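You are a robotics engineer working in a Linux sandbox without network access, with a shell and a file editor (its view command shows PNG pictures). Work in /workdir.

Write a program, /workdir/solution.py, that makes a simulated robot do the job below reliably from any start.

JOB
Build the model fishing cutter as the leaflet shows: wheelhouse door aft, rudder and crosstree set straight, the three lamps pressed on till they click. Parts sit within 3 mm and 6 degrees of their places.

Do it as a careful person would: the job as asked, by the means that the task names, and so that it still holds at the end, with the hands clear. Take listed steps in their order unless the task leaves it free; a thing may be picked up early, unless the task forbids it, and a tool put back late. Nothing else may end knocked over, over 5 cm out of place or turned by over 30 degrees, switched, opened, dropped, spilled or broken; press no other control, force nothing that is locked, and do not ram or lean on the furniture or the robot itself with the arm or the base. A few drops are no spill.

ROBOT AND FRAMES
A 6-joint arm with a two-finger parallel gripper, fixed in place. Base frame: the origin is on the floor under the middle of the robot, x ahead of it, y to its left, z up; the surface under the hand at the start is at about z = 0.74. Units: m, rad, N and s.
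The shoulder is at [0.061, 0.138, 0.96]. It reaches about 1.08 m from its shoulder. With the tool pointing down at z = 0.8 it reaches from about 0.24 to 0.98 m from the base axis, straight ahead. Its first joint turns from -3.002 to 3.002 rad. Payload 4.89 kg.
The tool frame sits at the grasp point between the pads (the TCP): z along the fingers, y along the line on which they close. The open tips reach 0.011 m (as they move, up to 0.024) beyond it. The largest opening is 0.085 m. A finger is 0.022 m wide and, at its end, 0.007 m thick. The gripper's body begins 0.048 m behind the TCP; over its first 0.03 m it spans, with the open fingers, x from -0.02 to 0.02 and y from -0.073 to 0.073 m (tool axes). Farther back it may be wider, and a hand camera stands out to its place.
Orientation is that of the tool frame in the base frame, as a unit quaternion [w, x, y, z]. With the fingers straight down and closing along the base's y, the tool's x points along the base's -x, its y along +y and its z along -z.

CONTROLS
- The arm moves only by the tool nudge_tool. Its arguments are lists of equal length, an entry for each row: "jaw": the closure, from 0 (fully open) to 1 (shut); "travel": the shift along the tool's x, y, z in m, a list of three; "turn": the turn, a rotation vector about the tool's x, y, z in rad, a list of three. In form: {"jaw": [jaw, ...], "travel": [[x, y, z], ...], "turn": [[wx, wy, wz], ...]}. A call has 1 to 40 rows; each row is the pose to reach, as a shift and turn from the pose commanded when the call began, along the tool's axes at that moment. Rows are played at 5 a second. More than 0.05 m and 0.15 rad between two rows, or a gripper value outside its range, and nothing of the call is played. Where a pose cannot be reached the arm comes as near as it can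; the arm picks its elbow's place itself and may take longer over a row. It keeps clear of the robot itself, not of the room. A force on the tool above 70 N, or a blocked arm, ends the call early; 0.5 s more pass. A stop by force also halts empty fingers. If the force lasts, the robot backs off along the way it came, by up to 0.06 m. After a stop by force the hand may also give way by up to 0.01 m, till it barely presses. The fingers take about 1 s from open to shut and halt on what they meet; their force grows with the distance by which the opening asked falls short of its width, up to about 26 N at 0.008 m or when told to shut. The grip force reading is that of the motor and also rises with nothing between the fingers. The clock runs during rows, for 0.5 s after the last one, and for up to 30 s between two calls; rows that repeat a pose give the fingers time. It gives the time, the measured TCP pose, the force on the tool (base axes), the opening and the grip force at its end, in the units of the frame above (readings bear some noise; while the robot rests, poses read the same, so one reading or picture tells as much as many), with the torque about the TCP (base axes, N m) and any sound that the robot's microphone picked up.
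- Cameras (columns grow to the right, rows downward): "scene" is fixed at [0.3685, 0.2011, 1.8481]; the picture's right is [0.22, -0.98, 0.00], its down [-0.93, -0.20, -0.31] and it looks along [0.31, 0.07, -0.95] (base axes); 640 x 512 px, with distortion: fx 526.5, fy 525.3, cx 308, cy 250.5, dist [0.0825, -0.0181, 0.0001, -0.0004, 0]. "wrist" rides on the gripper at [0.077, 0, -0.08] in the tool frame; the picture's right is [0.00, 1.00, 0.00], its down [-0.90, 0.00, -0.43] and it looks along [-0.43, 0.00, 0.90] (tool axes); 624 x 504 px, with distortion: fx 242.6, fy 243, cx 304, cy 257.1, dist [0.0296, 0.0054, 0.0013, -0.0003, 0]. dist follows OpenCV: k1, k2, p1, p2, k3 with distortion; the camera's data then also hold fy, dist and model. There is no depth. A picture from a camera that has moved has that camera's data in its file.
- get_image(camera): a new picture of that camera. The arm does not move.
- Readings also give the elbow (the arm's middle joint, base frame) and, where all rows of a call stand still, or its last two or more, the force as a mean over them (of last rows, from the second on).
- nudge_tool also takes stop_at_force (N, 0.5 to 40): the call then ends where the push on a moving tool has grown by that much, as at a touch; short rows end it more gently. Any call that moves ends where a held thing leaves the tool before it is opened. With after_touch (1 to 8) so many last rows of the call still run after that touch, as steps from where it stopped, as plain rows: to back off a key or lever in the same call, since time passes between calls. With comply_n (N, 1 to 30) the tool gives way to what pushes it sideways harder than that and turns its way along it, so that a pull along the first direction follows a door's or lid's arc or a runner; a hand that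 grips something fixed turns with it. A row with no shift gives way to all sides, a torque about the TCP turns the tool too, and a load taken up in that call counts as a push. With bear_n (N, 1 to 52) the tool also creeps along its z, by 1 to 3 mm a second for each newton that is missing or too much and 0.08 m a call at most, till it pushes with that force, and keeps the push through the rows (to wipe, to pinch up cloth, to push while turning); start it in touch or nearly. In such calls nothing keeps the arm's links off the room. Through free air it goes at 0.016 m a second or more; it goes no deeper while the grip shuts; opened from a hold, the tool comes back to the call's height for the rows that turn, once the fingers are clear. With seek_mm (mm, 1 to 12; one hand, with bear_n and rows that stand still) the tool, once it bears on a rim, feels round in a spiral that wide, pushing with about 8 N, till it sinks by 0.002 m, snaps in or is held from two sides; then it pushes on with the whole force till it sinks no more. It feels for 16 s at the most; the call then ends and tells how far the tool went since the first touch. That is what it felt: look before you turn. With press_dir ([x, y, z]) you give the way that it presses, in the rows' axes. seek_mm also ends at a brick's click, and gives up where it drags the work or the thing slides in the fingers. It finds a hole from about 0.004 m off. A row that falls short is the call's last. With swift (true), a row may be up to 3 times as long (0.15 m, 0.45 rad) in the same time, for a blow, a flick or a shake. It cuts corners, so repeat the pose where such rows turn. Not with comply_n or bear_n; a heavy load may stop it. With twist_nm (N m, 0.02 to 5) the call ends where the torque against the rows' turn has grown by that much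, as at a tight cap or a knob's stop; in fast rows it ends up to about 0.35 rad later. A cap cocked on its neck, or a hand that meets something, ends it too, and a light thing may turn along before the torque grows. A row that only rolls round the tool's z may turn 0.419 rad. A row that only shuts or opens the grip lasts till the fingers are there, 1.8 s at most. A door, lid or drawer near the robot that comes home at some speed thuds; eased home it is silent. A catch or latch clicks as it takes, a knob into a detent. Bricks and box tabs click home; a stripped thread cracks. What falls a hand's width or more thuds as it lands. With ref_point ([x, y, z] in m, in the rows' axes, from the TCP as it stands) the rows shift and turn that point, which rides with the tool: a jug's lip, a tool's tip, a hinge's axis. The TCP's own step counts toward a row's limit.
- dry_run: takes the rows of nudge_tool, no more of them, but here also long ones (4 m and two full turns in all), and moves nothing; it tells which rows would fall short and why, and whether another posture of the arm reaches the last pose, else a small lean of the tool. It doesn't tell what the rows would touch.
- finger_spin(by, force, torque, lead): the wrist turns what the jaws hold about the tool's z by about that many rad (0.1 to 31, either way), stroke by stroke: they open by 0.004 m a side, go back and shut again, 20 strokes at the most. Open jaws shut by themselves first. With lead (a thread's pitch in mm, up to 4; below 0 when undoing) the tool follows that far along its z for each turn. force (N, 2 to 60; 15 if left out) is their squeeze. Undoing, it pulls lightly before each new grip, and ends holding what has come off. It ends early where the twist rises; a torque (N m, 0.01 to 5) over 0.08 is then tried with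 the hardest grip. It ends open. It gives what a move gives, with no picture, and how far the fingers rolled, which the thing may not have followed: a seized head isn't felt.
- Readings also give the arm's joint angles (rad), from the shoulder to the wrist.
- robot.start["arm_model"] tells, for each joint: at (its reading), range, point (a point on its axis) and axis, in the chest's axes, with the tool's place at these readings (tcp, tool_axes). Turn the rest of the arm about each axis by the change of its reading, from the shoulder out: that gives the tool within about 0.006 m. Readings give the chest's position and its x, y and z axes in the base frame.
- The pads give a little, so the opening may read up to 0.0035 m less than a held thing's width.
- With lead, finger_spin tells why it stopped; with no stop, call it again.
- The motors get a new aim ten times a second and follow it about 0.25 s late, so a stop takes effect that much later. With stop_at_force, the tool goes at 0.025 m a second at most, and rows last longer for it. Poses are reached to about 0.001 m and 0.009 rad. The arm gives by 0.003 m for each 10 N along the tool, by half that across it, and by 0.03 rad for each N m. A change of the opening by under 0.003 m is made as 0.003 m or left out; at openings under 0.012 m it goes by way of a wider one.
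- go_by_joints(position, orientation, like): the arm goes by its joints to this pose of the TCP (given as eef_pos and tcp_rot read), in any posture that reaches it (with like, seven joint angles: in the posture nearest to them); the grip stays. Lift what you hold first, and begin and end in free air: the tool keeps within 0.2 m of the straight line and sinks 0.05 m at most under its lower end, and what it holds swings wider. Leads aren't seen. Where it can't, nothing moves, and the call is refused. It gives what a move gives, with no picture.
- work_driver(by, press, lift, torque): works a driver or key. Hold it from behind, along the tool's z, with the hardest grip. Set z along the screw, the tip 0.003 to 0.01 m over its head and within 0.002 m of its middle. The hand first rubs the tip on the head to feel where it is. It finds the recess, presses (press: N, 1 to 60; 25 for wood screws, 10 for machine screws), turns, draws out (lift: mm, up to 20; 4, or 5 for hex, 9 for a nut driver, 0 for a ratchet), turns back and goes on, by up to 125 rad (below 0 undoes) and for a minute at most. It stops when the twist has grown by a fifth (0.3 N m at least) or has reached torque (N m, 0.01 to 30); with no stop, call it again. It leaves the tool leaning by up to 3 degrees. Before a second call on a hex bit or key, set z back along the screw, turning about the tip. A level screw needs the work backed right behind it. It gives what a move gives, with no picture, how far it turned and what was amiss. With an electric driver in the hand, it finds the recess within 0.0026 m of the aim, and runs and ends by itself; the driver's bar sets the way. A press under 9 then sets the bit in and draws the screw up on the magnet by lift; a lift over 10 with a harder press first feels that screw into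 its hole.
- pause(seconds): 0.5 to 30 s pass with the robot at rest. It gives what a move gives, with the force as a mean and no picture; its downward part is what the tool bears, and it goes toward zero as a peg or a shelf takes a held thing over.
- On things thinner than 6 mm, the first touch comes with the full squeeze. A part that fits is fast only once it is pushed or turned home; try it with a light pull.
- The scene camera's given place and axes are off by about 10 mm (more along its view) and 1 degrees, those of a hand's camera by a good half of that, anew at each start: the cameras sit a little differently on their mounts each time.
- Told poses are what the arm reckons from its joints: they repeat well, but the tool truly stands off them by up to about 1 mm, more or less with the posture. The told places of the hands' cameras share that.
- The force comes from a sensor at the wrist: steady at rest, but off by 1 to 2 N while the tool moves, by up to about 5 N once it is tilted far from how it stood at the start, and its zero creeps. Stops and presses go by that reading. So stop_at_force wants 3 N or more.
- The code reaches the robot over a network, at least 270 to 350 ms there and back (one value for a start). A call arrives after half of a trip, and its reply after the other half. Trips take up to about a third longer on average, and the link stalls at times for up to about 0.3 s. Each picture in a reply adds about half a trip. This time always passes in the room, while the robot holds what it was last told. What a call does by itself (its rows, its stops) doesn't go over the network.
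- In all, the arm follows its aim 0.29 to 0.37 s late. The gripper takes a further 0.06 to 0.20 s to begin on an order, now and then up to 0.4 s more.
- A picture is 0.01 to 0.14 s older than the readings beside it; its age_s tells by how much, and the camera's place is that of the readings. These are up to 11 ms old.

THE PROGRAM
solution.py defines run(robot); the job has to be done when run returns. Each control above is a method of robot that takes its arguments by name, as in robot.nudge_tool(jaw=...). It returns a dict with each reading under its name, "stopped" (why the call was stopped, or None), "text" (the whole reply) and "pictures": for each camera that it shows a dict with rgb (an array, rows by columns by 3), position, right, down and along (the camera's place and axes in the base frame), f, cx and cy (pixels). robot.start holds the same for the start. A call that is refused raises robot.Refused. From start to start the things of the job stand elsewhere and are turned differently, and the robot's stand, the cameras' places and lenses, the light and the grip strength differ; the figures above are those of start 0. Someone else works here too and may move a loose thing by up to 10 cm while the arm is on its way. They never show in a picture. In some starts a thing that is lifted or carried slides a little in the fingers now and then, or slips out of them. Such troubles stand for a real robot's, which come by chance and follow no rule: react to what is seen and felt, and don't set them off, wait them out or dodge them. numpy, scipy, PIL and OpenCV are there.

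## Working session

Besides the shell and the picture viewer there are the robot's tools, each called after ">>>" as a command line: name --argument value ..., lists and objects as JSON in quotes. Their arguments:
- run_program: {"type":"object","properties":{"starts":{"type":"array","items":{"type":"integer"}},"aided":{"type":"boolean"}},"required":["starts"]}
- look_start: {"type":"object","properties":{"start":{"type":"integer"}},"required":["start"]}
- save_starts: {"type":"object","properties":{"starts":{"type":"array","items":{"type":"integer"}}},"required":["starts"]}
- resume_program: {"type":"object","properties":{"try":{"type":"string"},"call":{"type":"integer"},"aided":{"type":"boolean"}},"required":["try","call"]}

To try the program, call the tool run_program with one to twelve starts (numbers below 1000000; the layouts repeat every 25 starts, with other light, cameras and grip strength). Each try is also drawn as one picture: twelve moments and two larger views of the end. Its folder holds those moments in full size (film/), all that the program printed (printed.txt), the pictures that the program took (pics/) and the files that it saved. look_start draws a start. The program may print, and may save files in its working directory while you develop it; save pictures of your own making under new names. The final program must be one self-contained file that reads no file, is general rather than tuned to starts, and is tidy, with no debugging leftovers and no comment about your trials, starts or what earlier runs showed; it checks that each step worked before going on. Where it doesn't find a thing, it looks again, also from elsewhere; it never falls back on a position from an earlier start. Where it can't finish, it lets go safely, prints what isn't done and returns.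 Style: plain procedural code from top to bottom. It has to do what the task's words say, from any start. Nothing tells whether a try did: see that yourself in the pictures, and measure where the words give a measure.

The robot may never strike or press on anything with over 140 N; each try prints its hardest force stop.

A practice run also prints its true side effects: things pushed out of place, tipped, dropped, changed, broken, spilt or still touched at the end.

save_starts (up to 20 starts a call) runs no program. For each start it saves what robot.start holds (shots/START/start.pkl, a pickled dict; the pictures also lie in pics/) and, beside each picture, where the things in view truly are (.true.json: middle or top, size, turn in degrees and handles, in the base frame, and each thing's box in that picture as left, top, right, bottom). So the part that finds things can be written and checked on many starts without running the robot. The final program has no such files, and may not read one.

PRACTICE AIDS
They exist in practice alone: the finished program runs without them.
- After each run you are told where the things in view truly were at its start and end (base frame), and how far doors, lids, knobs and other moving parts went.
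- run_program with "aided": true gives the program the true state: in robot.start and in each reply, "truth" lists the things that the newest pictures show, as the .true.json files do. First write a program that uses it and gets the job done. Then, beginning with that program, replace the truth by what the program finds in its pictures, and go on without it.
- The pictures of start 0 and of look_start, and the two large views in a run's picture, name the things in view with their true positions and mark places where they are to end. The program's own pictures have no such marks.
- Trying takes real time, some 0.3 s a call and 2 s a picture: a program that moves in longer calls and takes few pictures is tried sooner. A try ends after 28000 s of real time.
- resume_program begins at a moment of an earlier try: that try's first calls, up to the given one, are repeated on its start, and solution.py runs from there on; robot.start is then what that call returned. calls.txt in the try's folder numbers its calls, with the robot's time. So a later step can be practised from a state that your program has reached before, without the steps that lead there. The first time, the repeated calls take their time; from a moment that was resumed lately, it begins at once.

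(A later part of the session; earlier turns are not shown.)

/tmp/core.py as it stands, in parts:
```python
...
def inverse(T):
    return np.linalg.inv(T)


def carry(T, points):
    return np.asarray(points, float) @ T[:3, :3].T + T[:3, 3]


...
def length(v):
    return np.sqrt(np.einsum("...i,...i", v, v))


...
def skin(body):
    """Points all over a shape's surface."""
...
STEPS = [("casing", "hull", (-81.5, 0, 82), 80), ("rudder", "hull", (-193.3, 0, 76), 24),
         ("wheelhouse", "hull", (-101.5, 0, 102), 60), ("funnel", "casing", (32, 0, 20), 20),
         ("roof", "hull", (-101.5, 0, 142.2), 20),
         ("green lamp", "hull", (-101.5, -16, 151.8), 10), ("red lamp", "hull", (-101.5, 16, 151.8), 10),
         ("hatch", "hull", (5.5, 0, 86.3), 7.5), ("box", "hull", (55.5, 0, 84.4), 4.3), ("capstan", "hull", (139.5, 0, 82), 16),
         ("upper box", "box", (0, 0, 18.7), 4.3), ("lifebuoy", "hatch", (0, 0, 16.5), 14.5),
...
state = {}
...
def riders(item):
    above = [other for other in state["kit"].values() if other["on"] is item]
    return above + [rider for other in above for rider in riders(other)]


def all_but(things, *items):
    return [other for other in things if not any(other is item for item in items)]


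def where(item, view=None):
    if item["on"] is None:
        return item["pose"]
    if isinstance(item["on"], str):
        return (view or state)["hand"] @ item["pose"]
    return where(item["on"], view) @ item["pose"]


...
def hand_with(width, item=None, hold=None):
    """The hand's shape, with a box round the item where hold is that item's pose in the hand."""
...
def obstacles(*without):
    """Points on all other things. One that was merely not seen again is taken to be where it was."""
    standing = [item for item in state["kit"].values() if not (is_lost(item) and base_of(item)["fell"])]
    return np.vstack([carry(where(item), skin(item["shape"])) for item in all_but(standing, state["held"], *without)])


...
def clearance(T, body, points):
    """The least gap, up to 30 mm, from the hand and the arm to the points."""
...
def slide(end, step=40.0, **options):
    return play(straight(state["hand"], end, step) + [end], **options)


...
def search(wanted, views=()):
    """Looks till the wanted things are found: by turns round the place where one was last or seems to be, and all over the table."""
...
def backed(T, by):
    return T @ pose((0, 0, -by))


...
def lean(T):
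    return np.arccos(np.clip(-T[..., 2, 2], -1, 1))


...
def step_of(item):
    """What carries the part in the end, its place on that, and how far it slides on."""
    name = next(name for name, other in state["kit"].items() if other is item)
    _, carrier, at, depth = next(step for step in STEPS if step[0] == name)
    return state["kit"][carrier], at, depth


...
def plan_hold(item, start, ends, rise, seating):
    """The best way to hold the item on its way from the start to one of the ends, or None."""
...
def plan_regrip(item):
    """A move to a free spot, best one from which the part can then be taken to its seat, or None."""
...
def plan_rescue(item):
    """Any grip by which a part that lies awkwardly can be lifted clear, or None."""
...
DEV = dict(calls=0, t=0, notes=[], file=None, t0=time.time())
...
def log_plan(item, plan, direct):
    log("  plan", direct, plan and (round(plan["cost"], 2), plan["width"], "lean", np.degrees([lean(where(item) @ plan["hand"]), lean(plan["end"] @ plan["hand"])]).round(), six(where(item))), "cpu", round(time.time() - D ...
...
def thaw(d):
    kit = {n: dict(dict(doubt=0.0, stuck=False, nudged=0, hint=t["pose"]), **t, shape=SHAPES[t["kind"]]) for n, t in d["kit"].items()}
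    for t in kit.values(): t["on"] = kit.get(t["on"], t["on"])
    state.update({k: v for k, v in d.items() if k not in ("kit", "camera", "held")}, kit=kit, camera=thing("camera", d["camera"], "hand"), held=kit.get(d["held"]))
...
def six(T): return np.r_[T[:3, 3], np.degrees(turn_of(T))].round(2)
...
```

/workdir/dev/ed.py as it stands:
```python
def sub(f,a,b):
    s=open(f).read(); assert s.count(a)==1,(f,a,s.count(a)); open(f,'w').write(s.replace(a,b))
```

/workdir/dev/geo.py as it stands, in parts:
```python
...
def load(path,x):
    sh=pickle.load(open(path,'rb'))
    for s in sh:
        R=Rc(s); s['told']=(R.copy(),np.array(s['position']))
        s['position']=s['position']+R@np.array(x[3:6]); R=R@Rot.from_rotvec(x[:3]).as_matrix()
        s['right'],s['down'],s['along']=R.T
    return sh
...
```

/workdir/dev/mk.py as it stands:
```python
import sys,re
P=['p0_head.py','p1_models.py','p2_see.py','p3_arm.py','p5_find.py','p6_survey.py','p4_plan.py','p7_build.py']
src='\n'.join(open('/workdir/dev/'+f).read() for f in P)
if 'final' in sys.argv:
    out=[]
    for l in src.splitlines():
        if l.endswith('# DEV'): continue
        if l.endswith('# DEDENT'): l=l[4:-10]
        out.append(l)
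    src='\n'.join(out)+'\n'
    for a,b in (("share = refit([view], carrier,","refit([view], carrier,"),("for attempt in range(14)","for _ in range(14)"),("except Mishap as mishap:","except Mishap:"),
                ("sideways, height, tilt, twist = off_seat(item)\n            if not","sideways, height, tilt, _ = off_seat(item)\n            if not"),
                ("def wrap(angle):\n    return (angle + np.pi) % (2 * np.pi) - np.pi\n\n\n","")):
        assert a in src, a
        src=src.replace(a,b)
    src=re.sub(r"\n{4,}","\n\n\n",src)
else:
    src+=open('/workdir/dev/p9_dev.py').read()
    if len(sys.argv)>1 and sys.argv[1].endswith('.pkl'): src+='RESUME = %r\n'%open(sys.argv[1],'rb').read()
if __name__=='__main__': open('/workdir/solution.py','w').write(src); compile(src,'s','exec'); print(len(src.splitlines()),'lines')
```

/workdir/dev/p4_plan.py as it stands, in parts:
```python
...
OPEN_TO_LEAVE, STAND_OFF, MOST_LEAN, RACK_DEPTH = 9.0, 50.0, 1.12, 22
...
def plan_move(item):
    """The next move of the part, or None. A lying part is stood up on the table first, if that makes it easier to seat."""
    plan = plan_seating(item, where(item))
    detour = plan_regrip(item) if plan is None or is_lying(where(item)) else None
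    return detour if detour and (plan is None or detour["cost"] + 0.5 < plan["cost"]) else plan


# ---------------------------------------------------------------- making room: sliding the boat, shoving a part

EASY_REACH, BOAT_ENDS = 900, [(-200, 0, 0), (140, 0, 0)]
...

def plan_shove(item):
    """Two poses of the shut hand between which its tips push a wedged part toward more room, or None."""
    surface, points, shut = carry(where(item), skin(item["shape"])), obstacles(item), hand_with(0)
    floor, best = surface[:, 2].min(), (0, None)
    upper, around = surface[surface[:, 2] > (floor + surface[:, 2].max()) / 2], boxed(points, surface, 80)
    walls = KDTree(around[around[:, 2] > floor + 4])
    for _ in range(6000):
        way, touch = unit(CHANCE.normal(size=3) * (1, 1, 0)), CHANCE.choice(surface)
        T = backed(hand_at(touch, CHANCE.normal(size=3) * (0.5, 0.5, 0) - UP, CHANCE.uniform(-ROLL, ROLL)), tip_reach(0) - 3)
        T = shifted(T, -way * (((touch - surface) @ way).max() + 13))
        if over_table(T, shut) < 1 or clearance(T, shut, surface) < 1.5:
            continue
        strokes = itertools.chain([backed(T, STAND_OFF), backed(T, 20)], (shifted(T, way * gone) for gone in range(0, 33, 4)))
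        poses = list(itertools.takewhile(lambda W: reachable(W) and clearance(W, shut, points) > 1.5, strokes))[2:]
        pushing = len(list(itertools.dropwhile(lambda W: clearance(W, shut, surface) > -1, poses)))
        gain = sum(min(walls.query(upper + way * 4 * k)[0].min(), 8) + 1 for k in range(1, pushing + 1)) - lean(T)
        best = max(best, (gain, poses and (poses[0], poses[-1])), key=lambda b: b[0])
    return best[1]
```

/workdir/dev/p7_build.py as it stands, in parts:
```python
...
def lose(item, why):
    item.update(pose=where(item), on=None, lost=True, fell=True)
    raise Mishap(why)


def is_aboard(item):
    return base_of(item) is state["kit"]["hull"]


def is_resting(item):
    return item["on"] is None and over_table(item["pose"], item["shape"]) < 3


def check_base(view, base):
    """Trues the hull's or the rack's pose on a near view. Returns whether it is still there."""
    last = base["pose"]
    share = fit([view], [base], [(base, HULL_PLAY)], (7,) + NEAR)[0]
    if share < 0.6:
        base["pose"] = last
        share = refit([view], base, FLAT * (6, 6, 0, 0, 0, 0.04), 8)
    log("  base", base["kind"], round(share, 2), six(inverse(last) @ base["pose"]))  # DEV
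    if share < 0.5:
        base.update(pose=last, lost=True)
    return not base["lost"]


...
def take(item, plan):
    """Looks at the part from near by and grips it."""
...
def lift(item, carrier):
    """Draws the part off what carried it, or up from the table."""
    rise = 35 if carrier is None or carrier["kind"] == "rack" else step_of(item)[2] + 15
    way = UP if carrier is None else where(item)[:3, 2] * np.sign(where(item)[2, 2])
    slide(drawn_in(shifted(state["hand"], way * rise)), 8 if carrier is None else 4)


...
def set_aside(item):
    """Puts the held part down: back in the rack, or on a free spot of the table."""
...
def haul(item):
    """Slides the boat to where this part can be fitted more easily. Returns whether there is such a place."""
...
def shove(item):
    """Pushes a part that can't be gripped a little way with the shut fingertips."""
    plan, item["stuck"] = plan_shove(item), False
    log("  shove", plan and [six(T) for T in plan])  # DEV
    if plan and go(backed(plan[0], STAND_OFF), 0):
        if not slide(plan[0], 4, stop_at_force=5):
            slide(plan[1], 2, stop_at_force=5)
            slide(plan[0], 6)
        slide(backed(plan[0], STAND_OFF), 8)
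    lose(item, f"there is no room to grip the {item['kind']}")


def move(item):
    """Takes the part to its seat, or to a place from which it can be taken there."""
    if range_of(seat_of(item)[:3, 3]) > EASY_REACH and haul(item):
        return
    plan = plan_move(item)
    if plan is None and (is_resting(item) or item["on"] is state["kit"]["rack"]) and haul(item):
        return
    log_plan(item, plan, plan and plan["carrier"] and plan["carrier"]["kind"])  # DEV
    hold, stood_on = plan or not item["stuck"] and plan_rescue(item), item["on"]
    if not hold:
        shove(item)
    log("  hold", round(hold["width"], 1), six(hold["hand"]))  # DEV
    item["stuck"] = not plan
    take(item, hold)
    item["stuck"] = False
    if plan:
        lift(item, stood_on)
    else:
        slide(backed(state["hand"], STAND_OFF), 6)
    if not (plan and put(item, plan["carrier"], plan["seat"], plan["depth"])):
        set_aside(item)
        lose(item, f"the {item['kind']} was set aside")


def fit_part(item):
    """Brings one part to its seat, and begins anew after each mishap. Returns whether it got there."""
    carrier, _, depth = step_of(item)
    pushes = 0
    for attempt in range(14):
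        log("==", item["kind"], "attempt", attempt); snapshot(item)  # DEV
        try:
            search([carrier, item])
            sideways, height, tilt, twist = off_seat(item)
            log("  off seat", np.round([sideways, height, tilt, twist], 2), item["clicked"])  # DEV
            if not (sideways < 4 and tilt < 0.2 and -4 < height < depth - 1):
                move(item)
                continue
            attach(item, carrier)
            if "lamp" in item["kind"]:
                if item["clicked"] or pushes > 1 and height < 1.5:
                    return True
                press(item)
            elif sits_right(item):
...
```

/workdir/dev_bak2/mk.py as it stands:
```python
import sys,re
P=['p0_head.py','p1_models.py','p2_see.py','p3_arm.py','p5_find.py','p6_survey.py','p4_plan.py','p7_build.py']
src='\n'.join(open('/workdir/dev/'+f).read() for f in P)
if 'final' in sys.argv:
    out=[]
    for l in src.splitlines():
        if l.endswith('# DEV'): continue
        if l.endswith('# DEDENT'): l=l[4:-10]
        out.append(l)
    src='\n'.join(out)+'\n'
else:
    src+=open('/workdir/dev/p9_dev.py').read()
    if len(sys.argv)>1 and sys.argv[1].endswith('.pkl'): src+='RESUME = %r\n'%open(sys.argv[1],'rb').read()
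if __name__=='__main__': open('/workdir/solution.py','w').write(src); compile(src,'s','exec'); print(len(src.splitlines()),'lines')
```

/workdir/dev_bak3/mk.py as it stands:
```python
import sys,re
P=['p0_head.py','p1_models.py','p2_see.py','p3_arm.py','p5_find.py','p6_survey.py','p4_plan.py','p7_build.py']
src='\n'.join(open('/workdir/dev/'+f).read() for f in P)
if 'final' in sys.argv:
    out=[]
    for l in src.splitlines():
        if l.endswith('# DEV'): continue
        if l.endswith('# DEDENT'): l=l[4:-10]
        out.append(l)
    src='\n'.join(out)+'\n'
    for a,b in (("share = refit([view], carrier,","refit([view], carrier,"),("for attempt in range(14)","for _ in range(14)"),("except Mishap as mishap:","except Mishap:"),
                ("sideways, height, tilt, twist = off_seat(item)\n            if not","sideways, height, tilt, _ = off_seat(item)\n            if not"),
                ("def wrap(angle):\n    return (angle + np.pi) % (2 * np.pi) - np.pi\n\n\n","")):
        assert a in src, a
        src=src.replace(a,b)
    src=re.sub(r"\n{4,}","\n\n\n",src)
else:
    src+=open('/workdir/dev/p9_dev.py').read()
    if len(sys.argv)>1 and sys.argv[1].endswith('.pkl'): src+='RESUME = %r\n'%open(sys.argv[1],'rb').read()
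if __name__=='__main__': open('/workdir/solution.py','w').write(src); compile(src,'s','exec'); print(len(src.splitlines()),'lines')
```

```bash
cd /workdir/dev; cat p1_models.py | sed -n 1,124p; cat t58.py; cat h.py; grep -n "def riders" -B22 -A22 p2_see.py
```

```text
# ---------------------------------------------------------------- the kit: x forward, y to port, z up from a part's foot

CLOTH = (108, 138, 112)
WHITE, WOOD, TEAK, DECK = (300, 300, 300), (265, 210, 150), (235, 180, 95), (215, 171, 116)
BRASS, RED, ORANGE, GLASS = (235, 195, 70), (275, 105, 85), (250, 168, 85), (195, 220, 228)
BLACK, GREY, IRON, STEEL, SKY = (12, 10, 8), (80, 74, 62), (85, 88, 88), (130, 137, 143), (182, 245, 285)
RAIL = [(-182.7, 0, 91.2), (-176, 21.6, 90.5), (-155, 41.3, 89.6), (-110, 57.3, 88.3), (-50, 62.9, 87), (10, 63.2, 87),
        (70, 59.1, 88.8), (120, 47.3, 92.2), (165, 26.4, 96.4), (194, 1.0, 100.9)]


def hull_body():
    mirrored = [(x, -y, z) for x, y, z in RAIL[:0:-1]] + RAIL
    spline = CubicSpline(np.arange(len(mirrored)), mirrored)
    t = np.linspace(0, len(mirrored) - 1, 55)
    outer = spline(t)
    inner = outer + 3.5 * unit(np.cross(spline(t, 1), (0, 0, 1)))
    solids = []
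    for i in range(len(t) - 1):
        top, along = np.array([outer[i], outer[i + 1], inner[i], inner[i + 1]]), unit(spline(t[i], 1))
        marks = [edge(p - along, p + along) for p in (outer[i], inner[i])]
        solids.append(solid(np.vstack([top, top * (0.98, 0.98, 0) + (0, 0, 81)]), WHITE, marks))
    side = outer[len(t) // 2:]
    for a, b in zip(side[:-3:3], side[3::3]):
        rim = np.array([(p[0] * 0.98, s * p[1] * 0.98, 82) for p in (a, b) for s in (1, -1)])
        solids.append(solid(np.vstack([rim, rim - (0, 0, 1)]), DECK, []))
        solids.append(solid(np.vstack([rim - (0, 0, 0.5), rim * (0.95, 0.8, 0.4)]), VAGUE))
    solids += [slab(0, 132, 52, 0, 10, VAGUE), slab(0, 80, 36, 10, 40, VAGUE), block(-188, 172, -4, 4, 16, 70, VAGUE),
               block(186, 200, -4, 4, 60, 108, VAGUE), block(-186, -177, -4, 4, 60, 94, VAGUE)]
    return solids + tray(5.5, 24.1, 27.1, 4.3, 82, 93.8, WHITE) + tray(55.5, 14, 24, 3, 82, 88.7, (204, 157, 100)) + [
        slab(5.5, 19.8, 22.8, 82, 82.5, (53, 43, 34)),
        rod(95.5, 0, 10.6, 82, 103.8, WHITE), bore(95.5, 0, 6, 103.8, GREY),
        slab(-154.5, 8.1, 8.1, 82, 103.8, WHITE), slab(-154.5, 4.25, 4.25, 103.7, 103.85, GREY),
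        rod(139.5, 0, 4, 82, 96.5, WOOD), rod(-193.3, 0, 6.6, 48.5, 76, BRASS), bore(-193.3, 0, 3.2, 76),
        rod(-101.5, 16, 3, 82, 161.5, WOOD), rod(-101.5, -16, 3, 82, 161.5, WOOD)]


def deck_seams():
    ends = [(-172, 180), (-172, 172), (-168, 160), (-160, 145), (-148, 125), (-128, 100)]
    return [block(*ends[abs(k)], 8.87 * k - 1.15, 8.87 * k + 1.15, 81.9, 82.03, (134, 101, 64)) for k in range(-5, 6)]


def lamp(colour):
    return shape([rod(0, 0, 7, 0.1, 10.4, BRASS), rod(0, 0, 7.3, 10.4, 21.2, colour), cone(7.3, 21.2, 23.7, colour),
                  bore(0, 0, 3.4, 0.1, (75, 35, 5))])


def lifebuoy():
    solids = []
    for i in range(12):
        ends = [pose(turn=(0, 0, (i + k) * np.pi / 6)) for k in (-0.5, 0.5)]
        section = [(11.9 + 5.4 * np.cos(a), 0, 5 + 5 * np.sin(a)) for a in np.arange(8) * np.pi / 4]
        a, b = (carry(T, (12, 0, 5)) for T in ends)
        marks = [edge(a, b, 5.7), edge(a, b, -5.7), edge(*(carry(ends[0], (r, 0, 9.7)) for r in (9.5, 13.5)))]
        solids.append(solid(np.vstack([carry(T, section) for T in ends]), WHITE if i % 3 == 0 else RED, marks))
    return shape(solids)


def dowel_holes(x, z, colour):
    return [bore(x, y, 3.5, z, colour) for y in (-16, 16)]


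def leaflet():
    return shape([plate([(1, 2.5), (3.5, 3.2), (-45, 87.3), (-48, 86.3)], 210, (315, 308, 302)),
                  plate([(-45, 87.3), (-48, 86.3), (-148, 265), (-153, 262)], 210, VAGUE),
                  plate([(-4, 0), (-154, 255), (-186, 0)], 208, VAGUE)])


SHAPES = {
    "camera": shape([slab(0, 5, 5, -5, 5, VAGUE)]),
    "plain hull": shape(hull_body()), "hull": shape(hull_body() + deck_seams()),
    "rack": shape([block(-69.6, 34.6, -194.7, 24, 0, 12, (195, 145, 85)), rod(0, 0, 10.5, 12, 33.6, (180, 135, 65)),
                   block(-8, 8, -65, -49, 12, 33.6, (180, 135, 65)), rod(0, -112.7, 5.5, 12, 26, (180, 135, 65)),
                   rod(0, -169.7, 6.5, 12, 71, (180, 135, 65))]),
    "leaflet": leaflet(),
    "casing": shape([slab(0, 50, 28, 0, 20, WHITE), rod(32, 0, 4, 20, 38.6, WOOD)] + dowel_holes(-20, 20, GREY)),
    "wheelhouse": shape([slab(0, 23.8, 24.7, 0, 40.2, (190, 140, 95)), block(-24.2, -23, -9.2, 9.2, 2.5, 37, WHITE)]
                        + [block(x - 6.2, x + 6.2, -25.1, 25.1, 21.3, 35.8, GLASS) for x in (0, 15)]
                        + [block(23, 24.2, y - 6.2, y + 6.2, 21.3, 35.8, GLASS) for y in (-15.5, 0, 15.5)]
                        + dowel_holes(0, 40.2, (45, 15, 0))),
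    "roof": shape([slab(0, 28, 29, 0, 8.5, (175, 180, 192))] + dowel_holes(0, 8.5, BLACK) + dowel_holes(0, 0, BLACK)),
    "funnel": shape([rod(0, 0, 9.85, 0, 28.4, IRON), rod(0, 0, 9.85, 28.4, 38.8, (235, 208, 85)),
                     rod(0, 0, 9.85, 38.8, 48, IRON), bore(0, 0, 4.35, 48, BLACK)]),
    "hatch": shape([slab(0, 19.3, 22.3, 0, 7.5, VAGUE), slab(0, 25, 28, 7.5, 15.5, (83, 136, 97)), rod(0, 0, 5.5, 15.5, 30.3, WOOD)]),
    "box": shape([slab(0, 10.5, 20.5, 0, 4.3, (190, 115, 45)), slab(0, 14, 24, 4.3, 16, ORANGE), slab(0, 7, 18, 16, 17, VAGUE)]
                 + tray(0, 14, 24, 3.1, 16, 23, ORANGE)),
    "capstan": shape([rod(0, 0, 11.7, 0.2, 16, IRON), rod(0, 0, 11.9, 16, 25, STEEL), bore(0, 0, 4.2, 25, BLACK),
                      rod(0, 0, 11.7, 0, 0.2, STEEL), bore(0, 0, 4.2, 0, BLACK)]),
    "crosstree": shape([slab(0, 7.1, 34, 0, 8.7, WHITE), bore(0, 0, 3.8, 8.7, GREY), bore(0, 0, 3.8, 0, GREY)]),
    "lifebuoy": lifebuoy(),
    "red lamp": lamp((262, 88, 70)), "green lamp": lamp((65, 210, 108)), "yellow lamp": lamp((292, 264, 118)),
    "main mast": shape([rod(0, 0, 5.6, 0, 105.4, TEAK), rod(0, 0, 3.5, 105.4, 139.4, (330, 330, 330))]),
    "mizzen mast": shape([slab(0, 4, 4, 0, 22, TEAK), rod(0, 0, 5.8, 22, 119.3, TEAK), rod(0, 0, 2.9, 119.3, 135.5, TEAK),
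                          plate([(-5, 48.2), (-66.6, 54.3), (-5, 114.2)], 0.8, (245, 145, 98)),
                          plate([(-5, 44.8), (-69.4, 50.6), (-69.4, 54.6), (-5, 48.8)], 2, WOOD)]),
    "flag": shape([rod(0, 0, 7, 0, 30.7, WOOD), block(-42.5, -6.5, -1, 1, 4, 31, RED),
                   block(-42.7, -6.5, -1.2, 1.2, 15, 20.1, WHITE), block(-22.2, -17.6, -1.25, 1.25, 3.7, 31.3, WHITE)]),
    "rudder": shape([block(-26.3, 4.5, -5.8, 5.8, 0, 19.3, SKY), rod(0, 0, 2.8, -22, 0, VAGUE),
                     plate([(-9.6, 0), (-26.3, 0), (-45.8, -26), (-45.8, -54.3), (-9.6, -54.3)], 3, (140, 80, 55))]),
}


def turns(n, height=None):
    """The poses that look alike: n turns about z and, with a height, the same upside down."""
    alike = [pose(turn=(0, 0, 2 * np.pi * k / n)) for k in range(n)]
    return alike + ([T @ pose((0, 0, height), (np.pi, 0, 0)) for T in alike] if height else [])


ALIKE = {kind: turns(1) for kind in SHAPES}
ALIKE.update({kind: turns(24) for kind in ("funnel", "capstan", "main mast", "red lamp", "green lamp", "yellow lamp")})
ALIKE.update(roof=turns(2, 8.5), hatch=turns(2), box=turns(2), crosstree=turns(2, 8.7), lifebuoy=turns(24, 10))
RACKED = {"main mast": pose((0, 0, 12)), "mizzen mast": pose((0, -57, 12), (0, -0.025, 0)),
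          "flag": pose((0, -112.8, 26), (0, -0.044, 0)), "rudder": pose((0, -169.7, 71), (0, -0.045, 0))}

# The leaflet's order: part, what carries it, its place on that, and how far it slides onto its pin or into its socket.
STEPS = [("casing", "hull", (-81.5, 0, 82), 80), ("rudder", "hull", (-193.3, 0, 76), 24),
         ("wheelhouse", "hull", (-101.5, 0, 102), 60), ("funnel", "casing", (32, 0, 20), 20),
         ("roof", "hull", (-101.5, 0, 142.2), 20),
         ("green lamp", "hull", (-101.5, -16, 151.8), 10), ("red lamp", "hull", (-101.5, 16, 151.8), 10),
         ("hatch", "hull", (5.5, 0, 86.3), 7.5), ("box", "hull", (55.5, 0, 84.4), 4.3), ("capstan", "hull", (139.5, 0, 82), 16),
         ("upper box", "box", (0, 0, 18.7), 4.3), ("lifebuoy", "hatch", (0, 0, 16.5), 14.5),
         ("mizzen mast", "hull", (-154.5, 0, 82), 22), ("main mast", "hull", (95.5, 0, 82), 22),
         ("flag", "mizzen mast", (0, 0, 119.3), 16.5), ("crosstree", "hull", (95.5, 0, 187), 35),
         ("yellow lamp", "hull", (95.5, 0, 211.3), 10.5)]
exec(open('rp.py').read())
run='025_start16'
thaw(pickle.load(open('/tmp/state16.pkl','rb')))
calls=[int(l.split()[0]) for l in open('/workdir/runs/%s/calls.txt'%run) if 'get_image' in l]
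m=dict(zip(calls,pics_of(run))); K=state['kit']; H=K['hull']; H0=H['pose']
for name,*_ in STEPS[:-1]:
    item=K[name]; item.update(pose=seat_of(item),on=None,clicked='lamp' in name); attach(item,step_of(item)[0])
for c in (310,332):
    v=rview(run,m[c],20); check_base(v,H); H['lost']=False; print(c,six(inverse(H0)@H['pose'])[[0,1,5]])
    if c==332: H1=H['pose']
H['pose']=H1
it=K['yellow lamp']; it.update(lost=True,fell=True,pose=H1@pose((100,0,200)))
pickle.dump(dict(state=dict(frozen(),jaw=0.0),name='yellow lamp',calls=331),open('/tmp/r16.pkl','wb'))
V=[rview(run,m[c]) for c in (332,334,336,338)]
locate(V,it,FOUND); print(six(inverse(H['pose'])@it['pose']),(inverse(H['pose'])@it['pose'])[:3,2])
for k in range(4):
    t0=time.time(); p=plan_shove(it); print(p and [(carry(inverse(H['pose'])@T,(0,0,24)).round(),(inverse(H['pose'])@T)[:3,2].round(2)) for T in p],time.time()-t0)
sheet([overlay(v,[it],6,25) for v in V],4,'a.png')
import os
os.environ['OMP_NUM_THREADS']='1'; os.environ['OPENBLAS_NUM_THREADS']='1'
import pickle, sys, time, json, glob
_a=sys.argv; sys.argv=['x']; sys.path.insert(0,'/workdir/dev'); import mk; sys.argv=_a
open('/tmp/core.py','w').write(mk.src)
exec(compile(mk.src,'/tmp/core.py','exec'))
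cv2.setNumThreads(1)
from geo import sheet
def log(*a):
    if VERBOSE or not str(a[0]).startswith('   '): print(*a,flush=True)
VERBOSE=bool(os.environ.get('V'))
NAMES={'cutter hull':'hull','engine casing':'casing','wheelhouse':'wheelhouse','wheelhouse roof':'roof','funnel':'funnel','fish hatch':'hatch','lifebuoy':'lifebuoy','fish box':'box','capstan':'capstan','main mast':'main mast','crosstree':'crosstree','mizzen mast':'mizzen mast','danish flag':'flag','rudder':'rudder','red side lamp':'red lamp','green side lamp':'green lamp'}
def as_view(v,width=85.2):
    return dict(raw=v['raw'],rgb=np.float32(v['raw'])*state['gain'],hand=v['hand'],lens=v['lens'],dist=v['dist'],camera=state['camera'],fingers=[dict(shape=shape(finger_solids(width,0.8)),pose=np.eye(4),on='hand')])
def loadv(f):
    d=pickle.load(open(f,'rb')); thaw(d['state']); return as_view(d['view'],state['width'])
def overlay(v,shown,k=3,pad=15,box=None,reach=2):
    E=[outline(v,t,all_but(known(),*shown)+shown) for t in shown]
    uv=np.vstack([e['uv'] for e in E]+[np.zeros((0,2))])
    if box is None:
        if len(uv)==0: uv=np.array([[100,100.]])
        lo=np.maximum(uv.min(0)-pad,0).astype(int); hi=(uv.max(0)+pad).astype(int)
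    else: lo,hi=np.array(box[:2]),np.array(box[2:])
    im=cv2.resize(v['raw'][lo[1]:hi[1],lo[0]:hi[0]],None,fx=k,fy=k,interpolation=cv2.INTER_CUBIC).copy()
    for e in E:
        o,w=snap(v,e,reach)
        for p,a,b in zip(e['uv'],o,w):
            q=(p-lo+0.5)*k-0.5
            cv2.circle(im,(int(q[0]*8),int(q[1]*8)),8,(0,0,255) if (b>0 and abs(a)<1) else (255,0,255),-1,cv2.LINE_AA,3)
    return im
NAMES['masthead lamp']='yellow lamp'
def bbox_mid(t):
    c=t['shape']['corners']; return (c.min(0)+c.max(0))/2
def truth_of(d,t,view=None):
    m=carry(where(t,view),bbox_mid(t))
    c=[u for u in d['truth'] or [] if NAMES.get(u['name'])==t['kind']]
    if not c: return None
    u=min(c,key=lambda u:length(np.array(u['centre'])*1000-m)); return np.array(u['centre'])*1000-m,u
5-CHANCE = np.random.default_rng(0)
6-state = {}
7-
8-
9-def thing(kind, at, on=None):
10-    """on is what the pose is given in: None for the base frame, "hand", or another thing."""
11-    return dict(kind=kind, shape=SHAPES[kind], pose=at, hint=at, on=on, lost=False, fell=False, stuck=False, clicked=False,
12-                nudged=0, doubt=0.0)
13-
14-
15-def base_of(item):
16-    return base_of(item["on"]) if isinstance(item["on"], dict) else item
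17-
18-
19-def is_lost(item):
20-    return base_of(item)["lost"]
21-
22-
23-def known():
24-    return [item for item in state["kit"].values() if not is_lost(item)]
25-
26-
27:def riders(item):
28-    above = [other for other in state["kit"].values() if other["on"] is item]
29-    return above + [rider for other in above for rider in riders(other)]
30-
31-
32-def all_but(things, *items):
33-    return [other for other in things if not any(other is item for item in items)]
34-
35-
36-def where(item, view=None):
37-    if item["on"] is None:
38-        return item["pose"]
39-    if isinstance(item["on"], str):
40-        return (view or state)["hand"] @ item["pose"]
41-    return where(item["on"], view) @ item["pose"]
42-
43-
44-def pixels(view, points):
45-    p = carry(inverse(where(view["camera"], view)), points)
46-    depth = np.maximum(p[..., 2], 1.0)
47-    x, y = np.clip(p[..., 0] / depth, -3, 3), np.clip(p[..., 1] / depth, -3, 3)
48-    (k1, k2, p1, p2, k3), r = view["dist"], x * x + y * y
49-    gain = 1 + r * (k1 + r * (k2 + r * k3))
```

```bash
cd /workdir; cp -r dev dev_bak4; cd dev; cat > t60.py <<'E'
exec(open('h.py').read())
d=pickle.load(open('/workdir/runs/028_start16/s0377.pkl','rb')); thaw(d['state'])
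K=state['kit']; H=K['hull']; it=K['yellow lamp']; it['lost']=False
print(six(inverse(H['pose'])@it['pose']), carry(inverse(H['pose'])@it['pose'],[(0,0,0),(0,0,23.7)]))
def gap(p):
    T=where(it)@p['hand']; o=hand_with(p['width']+p['opening']); pts=obstacles(it)
    return round(min(clearance(W,o,pts) for W in (T,backed(T,20),backed(T,50))),1), round(p['width'],1), round(np.degrees(lean(T)))
for name in (None,'capstan','crosstree','main mast','upper box'):
    if name:
        part=K[name]; t0=time.time()
        p=plan_hold(part,where(part),[where(part)],step_of(part)[2],True); print(name,'hold',p and (round(p['cost'],1),p['width']),round(time.time()-t0,1))
        part.update(pose=where(part),on=None,lost=True,fell=True)
    t0=time.time(); p=plan_regrip(it); t1=time.time(); r=plan_rescue(it); print('  regrip',p and gap(p),round(t1-t0,1),'rescue',r and gap(r),round(time.time()-t1,1))
E
python t60.py
```

```text
[125.9   14.4   89.27  95.48  21.64 -67.63] [[125.8974  14.3967  89.2714]
 [113.62    -5.875   89.1538]]
  regrip None 6.3 rescue None 16.3
capstan hold (np.float64(3.9), 23) 1.2
  regrip (np.float64(1.8), 23.6, 57) 62.8 rescue (np.float64(2.6), np.float64(21.1), 23) 2.0
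crosstree hold (np.float64(0.7), 68) 0.1
  regrip (np.float64(1.8), 23.6, 57) 64.7 rescue (np.float64(4.0), np.float64(21.1), 25) 2.2
main mast hold (np.float64(0.0), 11.5) 0.0
  regrip (np.float64(1.5), 23.6, 19) 36.3 rescue (np.float64(1.6), np.float64(22.9), 15) 1.5
upper box hold (np.float64(1.6), 28) 0.2
  regrip (np.float64(1.5), 23.6, 19) 33.9 rescue (np.float64(2.3), np.float64(22.9), 11) 1.4
```

```bash
cd /workdir/dev; cat > e70.py <<'E'
from ed import sub
sub('p4_plan.py','''# ---------------------------------------------------------------- making room: sliding the boat, shoving a part
''','''# ---------------------------------------------------------------- making room: sliding the boat, clearing the deck, shoving a part
''')
sub('p4_plan.py','''def plan_shove(item):''','''def in_the_way(item):
    """The parts round this one that lift straight off the boat, nearest first."""
    aboard = all_but(riders(state["kit"]["hull"]), item)
    plan_view, found = KDTree(carry(where(item), skin(item["shape"]))[:, :2]), []
    for part in aboard:
        offsets = [where(other)[:3, 3] - where(part)[:3, 3] for other in all_but(aboard, part)]
        if not (part["clicked"] or riders(part) or any(length(off[:2]) < 22 and off[2] > 0 for off in offsets)):
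            found.append((plan_view.query(carry(where(part), skin(part["shape"]))[:, :2])[0].min(), part))
    return [part for gap, part in sorted(found, key=lambda pair: pair[0]) if gap < 40]


def plan_shove(item):''')
sub('p7_build.py','''def check_base(view, base):''','''def is_at_hand(item):
    return is_resting(item) or item["on"] is state["kit"]["rack"]


def missing_before(item):
    """The parts that go on before this one and are not on the boat."""
    earlier = itertools.takewhile(lambda part: part is not item, (state["kit"][name] for name, *_ in STEPS))
    return [part for part in earlier if not is_aboard(part)]


def check_base(view, base):''')
sub('p7_build.py','''    plan, item["stuck"] = plan_shove(item), False
''','''    plan = plan_shove(item)
''')
sub('p7_build.py','''        slide(backed(plan[0], STAND_OFF), 8)
    lose(item, f"there is no room to grip the {item['kind']}")
''','''        slide(backed(plan[0], STAND_OFF), 8)


def take_off(part):
    """Takes a fitted part off the boat again. Returns whether there was room for that."""
    carrier, _, depth = step_of(part)
    plan = plan_hold(part, where(part), [where(part)], depth, True)
    log_plan(part, plan, "take off " + part["kind"])  # DEV
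    if plan:
        take(part, plan)
        lift(part, carrier)
        set_aside(part)
    return bool(plan)


def free(item):
    """Makes room round a part that can't be gripped as it lies."""
    item["stuck"] = False
    if is_resting(item) or not any(take_off(part) for part in in_the_way(item)):
        shove(item)
    lose(item, f"there was no room to grip the {item['kind']}")
''')
sub('p7_build.py','''    plan = plan_move(item)
    if plan is None and (is_resting(item) or item["on"] is state["kit"]["rack"]) and haul(item):''','''    plan = None if missing_before(item) else plan_move(item)
    if plan is None and is_at_hand(item) and haul(item):''')
sub('p7_build.py','''    if not hold:
        shove(item)
''','''    if not hold:
        free(item)
''')
sub('p7_build.py','''            search([carrier, item])
''','''            search([carrier, item])
            if is_at_hand(item) and not all(fit_part(part) for part in missing_before(item)):
                break
''')
E
python e70.py; cat > t61.py <<'E'
exec(open('h.py').read())
d=pickle.load(open('/workdir/runs/028_start16/s0377.pkl','rb')); thaw(d['state'])
K=state['kit']; H=K['hull']; it=K['yellow lamp']; it['lost']=False
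for k in range(5):
    L=in_the_way(it); print([p['kind'] for p in L],[p['kind'] for p in missing_before(it)])
    if L: L[0].update(pose=where(L[0]),on=None,lost=True,fell=True)
E
python t61.py; python mk.py /tmp/r16.pkl
```

```text
['capstan', 'crosstree', 'box'] []
['crosstree', 'box'] ['capstan']
['main mast', 'box'] ['capstan', 'crosstree']
['box'] ['capstan', 'main mast', 'crosstree']
['box'] ['capstan', 'box', 'main mast', 'crosstree']
1976 lines
```

>>> resume_program --try "025_start16" --call 331

```text
start 16: the program ran to its end; ended at 1907 s after 197 calls; force stops 0; side effects: none; picture: runs/030_start16/film.png
truly, at the start (base frame, m): cutter hull middle [0.538, -0.556, 0.821], turned -138.0 degrees; engine casing middle [0.481, -0.79, 0.76], turned -142.0 degrees; wheelhouse middle [0.347, -0.846, 0.76], turned 140.0 degrees; wheelhouse roof middle [0.177, -0.664, 0.744], turned -158.0 degrees; funnel middle [0.571, -0.328, 0.764], turned -55.0 degrees; fish hatch middle [0.367, -0.952, 0.755], turned -39.0 degrees; lifebuoy middle [0.771, -0.617, 0.745], turned -27.0 degrees; fish box middle [0.245, -0.584, 0.751], turned -179.0 degrees; fish box middle [0.625, -0.687, 0.751], turned -134.0 degrees; capstan middle [0.704, -0.372, 0.752], turned -10.0 degrees; main mast middle [0.897, -0.406, 0.822], turned -136.0 degrees; crosstree middle [0.247, -0.944, 0.744], turned 160.0 degrees; mizzen mast middle [0.881, -0.341, 0.82], turned -136.0 degrees; danish flag middle [0.832, -0.312, 0.782], turned -136.0 degrees; rudder middle [0.793, -0.269, 0.792], turned -136.0 degrees; red side lamp middle [0.632, -0.631, 0.747], turned -154.0 degrees
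truly, at the end (base frame, m): cutter hull middle [0.537, -0.554, 0.821], turned -139.0 degrees; engine casing middle [0.598, -0.5, 0.842], turned -139.0 degrees; wheelhouse middle [0.613, -0.488, 0.862], turned -138.0 degrees; wheelhouse roof middle [0.613, -0.488, 0.886], turned -139.0 degrees; funnel middle [0.574, -0.521, 0.866], turned -119.0 degrees; fish hatch middle [0.532, -0.558, 0.842], turned 41.0 degrees; lifebuoy middle [0.531, -0.558, 0.848], turned -94.0 degrees; fish box middle [0.495, -0.591, 0.853], turned -139.0 degrees; fish box middle [0.494, -0.591, 0.835], turned -139.0 degrees; capstan middle [0.432, -0.646, 0.834], turned -53.0 degrees; main mast middle [0.464, -0.617, 0.892], turned -169.0 degrees; crosstree middle [0.464, -0.617, 0.931], turned -139.0 degrees; mizzen mast middle [0.679, -0.431, 0.89], turned -139.0 degrees; rudder middle [0.698, -0.414, 0.798], turned -140.0 degrees; red side lamp middle [0.624, -0.5, 0.904], turned 91.0 degrees; masthead lamp middle [0.464, -0.617, 0.963], turned 144.0 degrees
The cutter is built.
344 !! mishap: the fingers missed the yellow lamp; 367 !! mishap: there was no room to grip the yellow lamp; 385 !! mishap: the fingers missed the yellow lamp; 408 !! mishap: there was no room to grip the yellow lamp; 432 !! mishap: the yellow lamp was set aside
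calls 528 sim 1907 real 697
```

```bash
cd /workdir/dev; python lv.py 030_start16 331 530 | cut -c1-170 | grep -v -E " (stock|base|inspect) "
```

```text
331 == yellow lamp attempt 0
340  locate yellow lamp 0.7 [451.75 -649.92 828.82 -84.98 -27.78 -9.]
340  plan None None cpu 43
340  hold 21.1 [1.5 -28.21 10.65 0.74 126.95 126.95]
340  go [420. -647. 901.] height 1201 spare -1.9 [20, 14]
342  confirm yellow lamp 0.64 [-0.13 -0.19 0.83 -0.68 1.67 -0.02]
343  play 14 {'saf': 6} [-7.2 -2.6 16.8] [0.1 -0.8 0.7] 27.3 stopped in row 11: F
344 !! mishap: the fingers missed the yellow lamp
345 == yellow lamp attempt 1
355  locate yellow lamp 0.74 [452.04 -649.33 828.27 -17.91 -101.78 -103.04]
355  plan None None cpu 117
355  plan take off capstan ((4.97), 23, 'lean', ([23., 23.]), ([431.49, -647.44, 822.01, -0. , -0. , -138.34])) cpu 118
357  confirm capstan 0.75 [-0.45 0.39 -0.11 0.14 1.33 -0.01]
364  play 16 {'saf': 4} [0.6 0.7 9.5] [-0.7 -1.2 0.7] 23.5 stopped in row 11: F
364  lowered [0.6 0.68 -0.74]
367  confirm capstan 0.7 [1.34 -1.05 -0.12 0. 0. -0.52]
367 !! mishap: there was no room to grip the yellow lamp
368 == yellow lamp attempt 2
377  locate yellow lamp 0.78 [454.07 -650. 829.97 -50.91 -89.38 -74.7]
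377  plan None None cpu 197
377  hold 21.1 [24.16 -14.5 10.65 -79.87 -49.29 49.29]
381  confirm yellow lamp 0.83 [0.05 0.28 -0.33 0.19 0.36 -0.01]
385 !! mishap: the fingers missed the yellow lamp
386 == yellow lamp attempt 3
395  locate yellow lamp 0.83 [451.89 -647.2 829.53 -23.82 -122.72 -120.38]
395  plan None None cpu 273
395  plan take off crosstree ((0.67), 68, 'lean', ([0., 0.]), ([463.15, -616.22, 926.92, -0. , -0. , -138.91])) cpu 273
398  confirm crosstree 0.91 [0.62 0.36 -0.56 -0.09 -0.13 0.47]
405  play 16 {'saf': 4} [-0.4 0.2 9.8] [0.3 -0.6 -0.4] 68.0 stopped in row 9: F
405  lowered [-0.42 0.15 -0.3]
408  confirm crosstree 1.0 [-0.28 0.44 -0.14 0. 0. 0.09]
408 !! mishap: there was no room to grip the yellow lamp
409 == yellow lamp attempt 4
419  locate yellow lamp 0.82 [451.89 -646.93 829.06 -52.56 -95.45 -101.23]
419  plan None None cpu 360
419  hold 13.5 [15.7 15.7 -7.84 78.69 32.59 -115.08]
421  confirm yellow lamp 0.8 [-0.03 0.55 -0.41 0.79 0.61 -0.01]
429  play 17 {'saf': 4} [0.1 -0.1 10.7] [0.3 -1.6 0.8] 13.7 stopped in row 10: F
429  lowered [0.14 -0.2 0.3]
432  confirm yellow lamp 0.88 [-0.52 0.57 -0.19 -1.65 -1.65 0.]
432 !! mishap: the yellow lamp was set aside
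433 == yellow lamp attempt 5
442  locate yellow lamp 0.81 [242.22 -639.44 746.96 85.74 33.66 -36.83]
442 == capstan attempt 0
442  plan hull ((0.59), 23, 'lean', ([8., 8.]), ([184.05, -769.47, 739.89, 0. , 0. , 103.25])) cpu 441
442  hold 23 [1.78 -0.48 33.97 -177.12 23.32 11.61]
445  confirm capstan 0.68 [-0.13 0.65 0.03 0. 0. 0.79]
452  hover capstan 0.8 [-0.3 0.1 0.2] [-0.15 -1.61 0.02]
454  play 30 {'saf': 4} [-0.1 -0.3 11.3] [1.3 0.6 -0.1] 23.9 stopped in row 21: F
454  lowered [-0.12 -0.29 0.3]
457  confirm capstan 0.88 [-0.18 -0.18 -0.05 -0.02 0.37 -0.04]
457 == capstan attempt 1
457  off seat [0.26 -0.05 0.01 0.] False
457 == crosstree attempt 0
457  plan hull ((0.5), 68, 'lean', ([0., 0.]), ([603.22, -288.29, 739.87, 0. , 0. , -44.57])) cpu 486
457  hold 68 [-0. 0. 18.06 -0. -180. 0.]
459  confirm crosstree 1.0 [1.45 -2.03 -0.14 0. 0. -0.36]
465  hover crosstree 0.91 [-0.1 0. -0.1] [-0.04 -0.33 0.]
467  play 34 {'saf': 4} [-0.2 0.2 10.3] [0.4 0.1 0.8] 68.0 stopped in row 27: F
467  lowered [-0.2 0.19 -0.39]
470  confirm crosstree 0.95 [0. -0.17 -0.73 0.04 -0.37 0.02]
470 == crosstree attempt 1
470  off seat [0.17 -0.73 0.01 0.] False
470  plan None ((8.49), 14.6, 'lean', ([8., 8.]), ([242.22, -639.44, 746.96, 85.74, 33.66, -36.83])) cpu 532
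470  hold 14.6 [-13.79 13.79 19.38 38.07 91.92 -33.39]
472  confirm yellow lamp 0.83 [-0.02 0.02 0.52 -0.39 0.39 -0.]
479  play 17 {'saf': 4} [-0.3 -0.3 10.8] [1.3 -0.8 0.4] 14.7 stopped in row 10: F
479  lowered [-0.29 -0.26 -0.08]
482  confirm yellow lamp 0.79 [-0.08 -0.09 0.66 0.7 -0.7 -0.]
482 == yellow lamp attempt 6
482  plan None ((5.62), 14.6, 'lean', ([53., 38.]), ([253.87, -711.09, 746.96, 100.77, -42.76, -101.49])) cpu 572
482  hold 14.6 [-12.35 12.35 28.9 55.2 133.26 -18.74]
484  confirm yellow lamp 0.96 [0.13 0.07 -0.21 -0.41 0.41 0.]
491  play 16 {'saf': 4} [-0. 0.3 9.6] [0.2 -1.5 1.9] 14.7 stopped in row 10: F
491  lowered [-0. 0.29 -0.99]
494  confirm yellow lamp 0.97 [-1.71 1.8 -0.01 0. -0. -0.24]
494 == yellow lamp attempt 7
494  plan hull ((0.65), 14.6, 'lean', ([0., 0.]), ([242.75, -738.73, 739.9 , -0. , -0. , -45.24])) cpu 602
494  hold 14.6 [-0. 0. 31.87 68.88 166.3 0.]
496  confirm yellow lamp 0.99 [0.83 -0.38 0.09 0. -0. -0.34]
502  hover yellow lamp 0.68 [0.3 0.2 0.2] [0.04 -0.64 0.]
504  play 28 {'saf': 4} [-0.4 0.2 13.8] [1.5 0.2 0.7] 14.7 stopped in row 19: F
504  lowered [-0.39 0.25 2.96]
505  play 10 {'saf': 11} [0.5 -0.2 8.4] [0.5 -0.1 1.8] 14.7 stopped in row 9: F
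505  pushed 11 [463.14 -616.63 985.72]
506  play 13 {'saf': 16} [-0. -0.3 9.9] [1.4 0.9 1.4] 14.7 stopped in row 13: F ['heard: snap'] snap
506  pushed 16 [463.14 -616.93 984.62] snap
508 == yellow lamp attempt 8
508  off seat [0. 0. 0. 0.] True
```

```bash
cd /workdir/dev; sed -i 's/for attempt in range(14)/for attempt in range(18)/' p7_build.py; sed -i 's/("for attempt in range(14)","for _ in range(14)")/("for attempt in range(18)","for _ in range(18)")/' mk.py; python mk.py final && cp ../solution.py final_v2.py; python mk.py
```

```text
1877 lines
1975 lines
```

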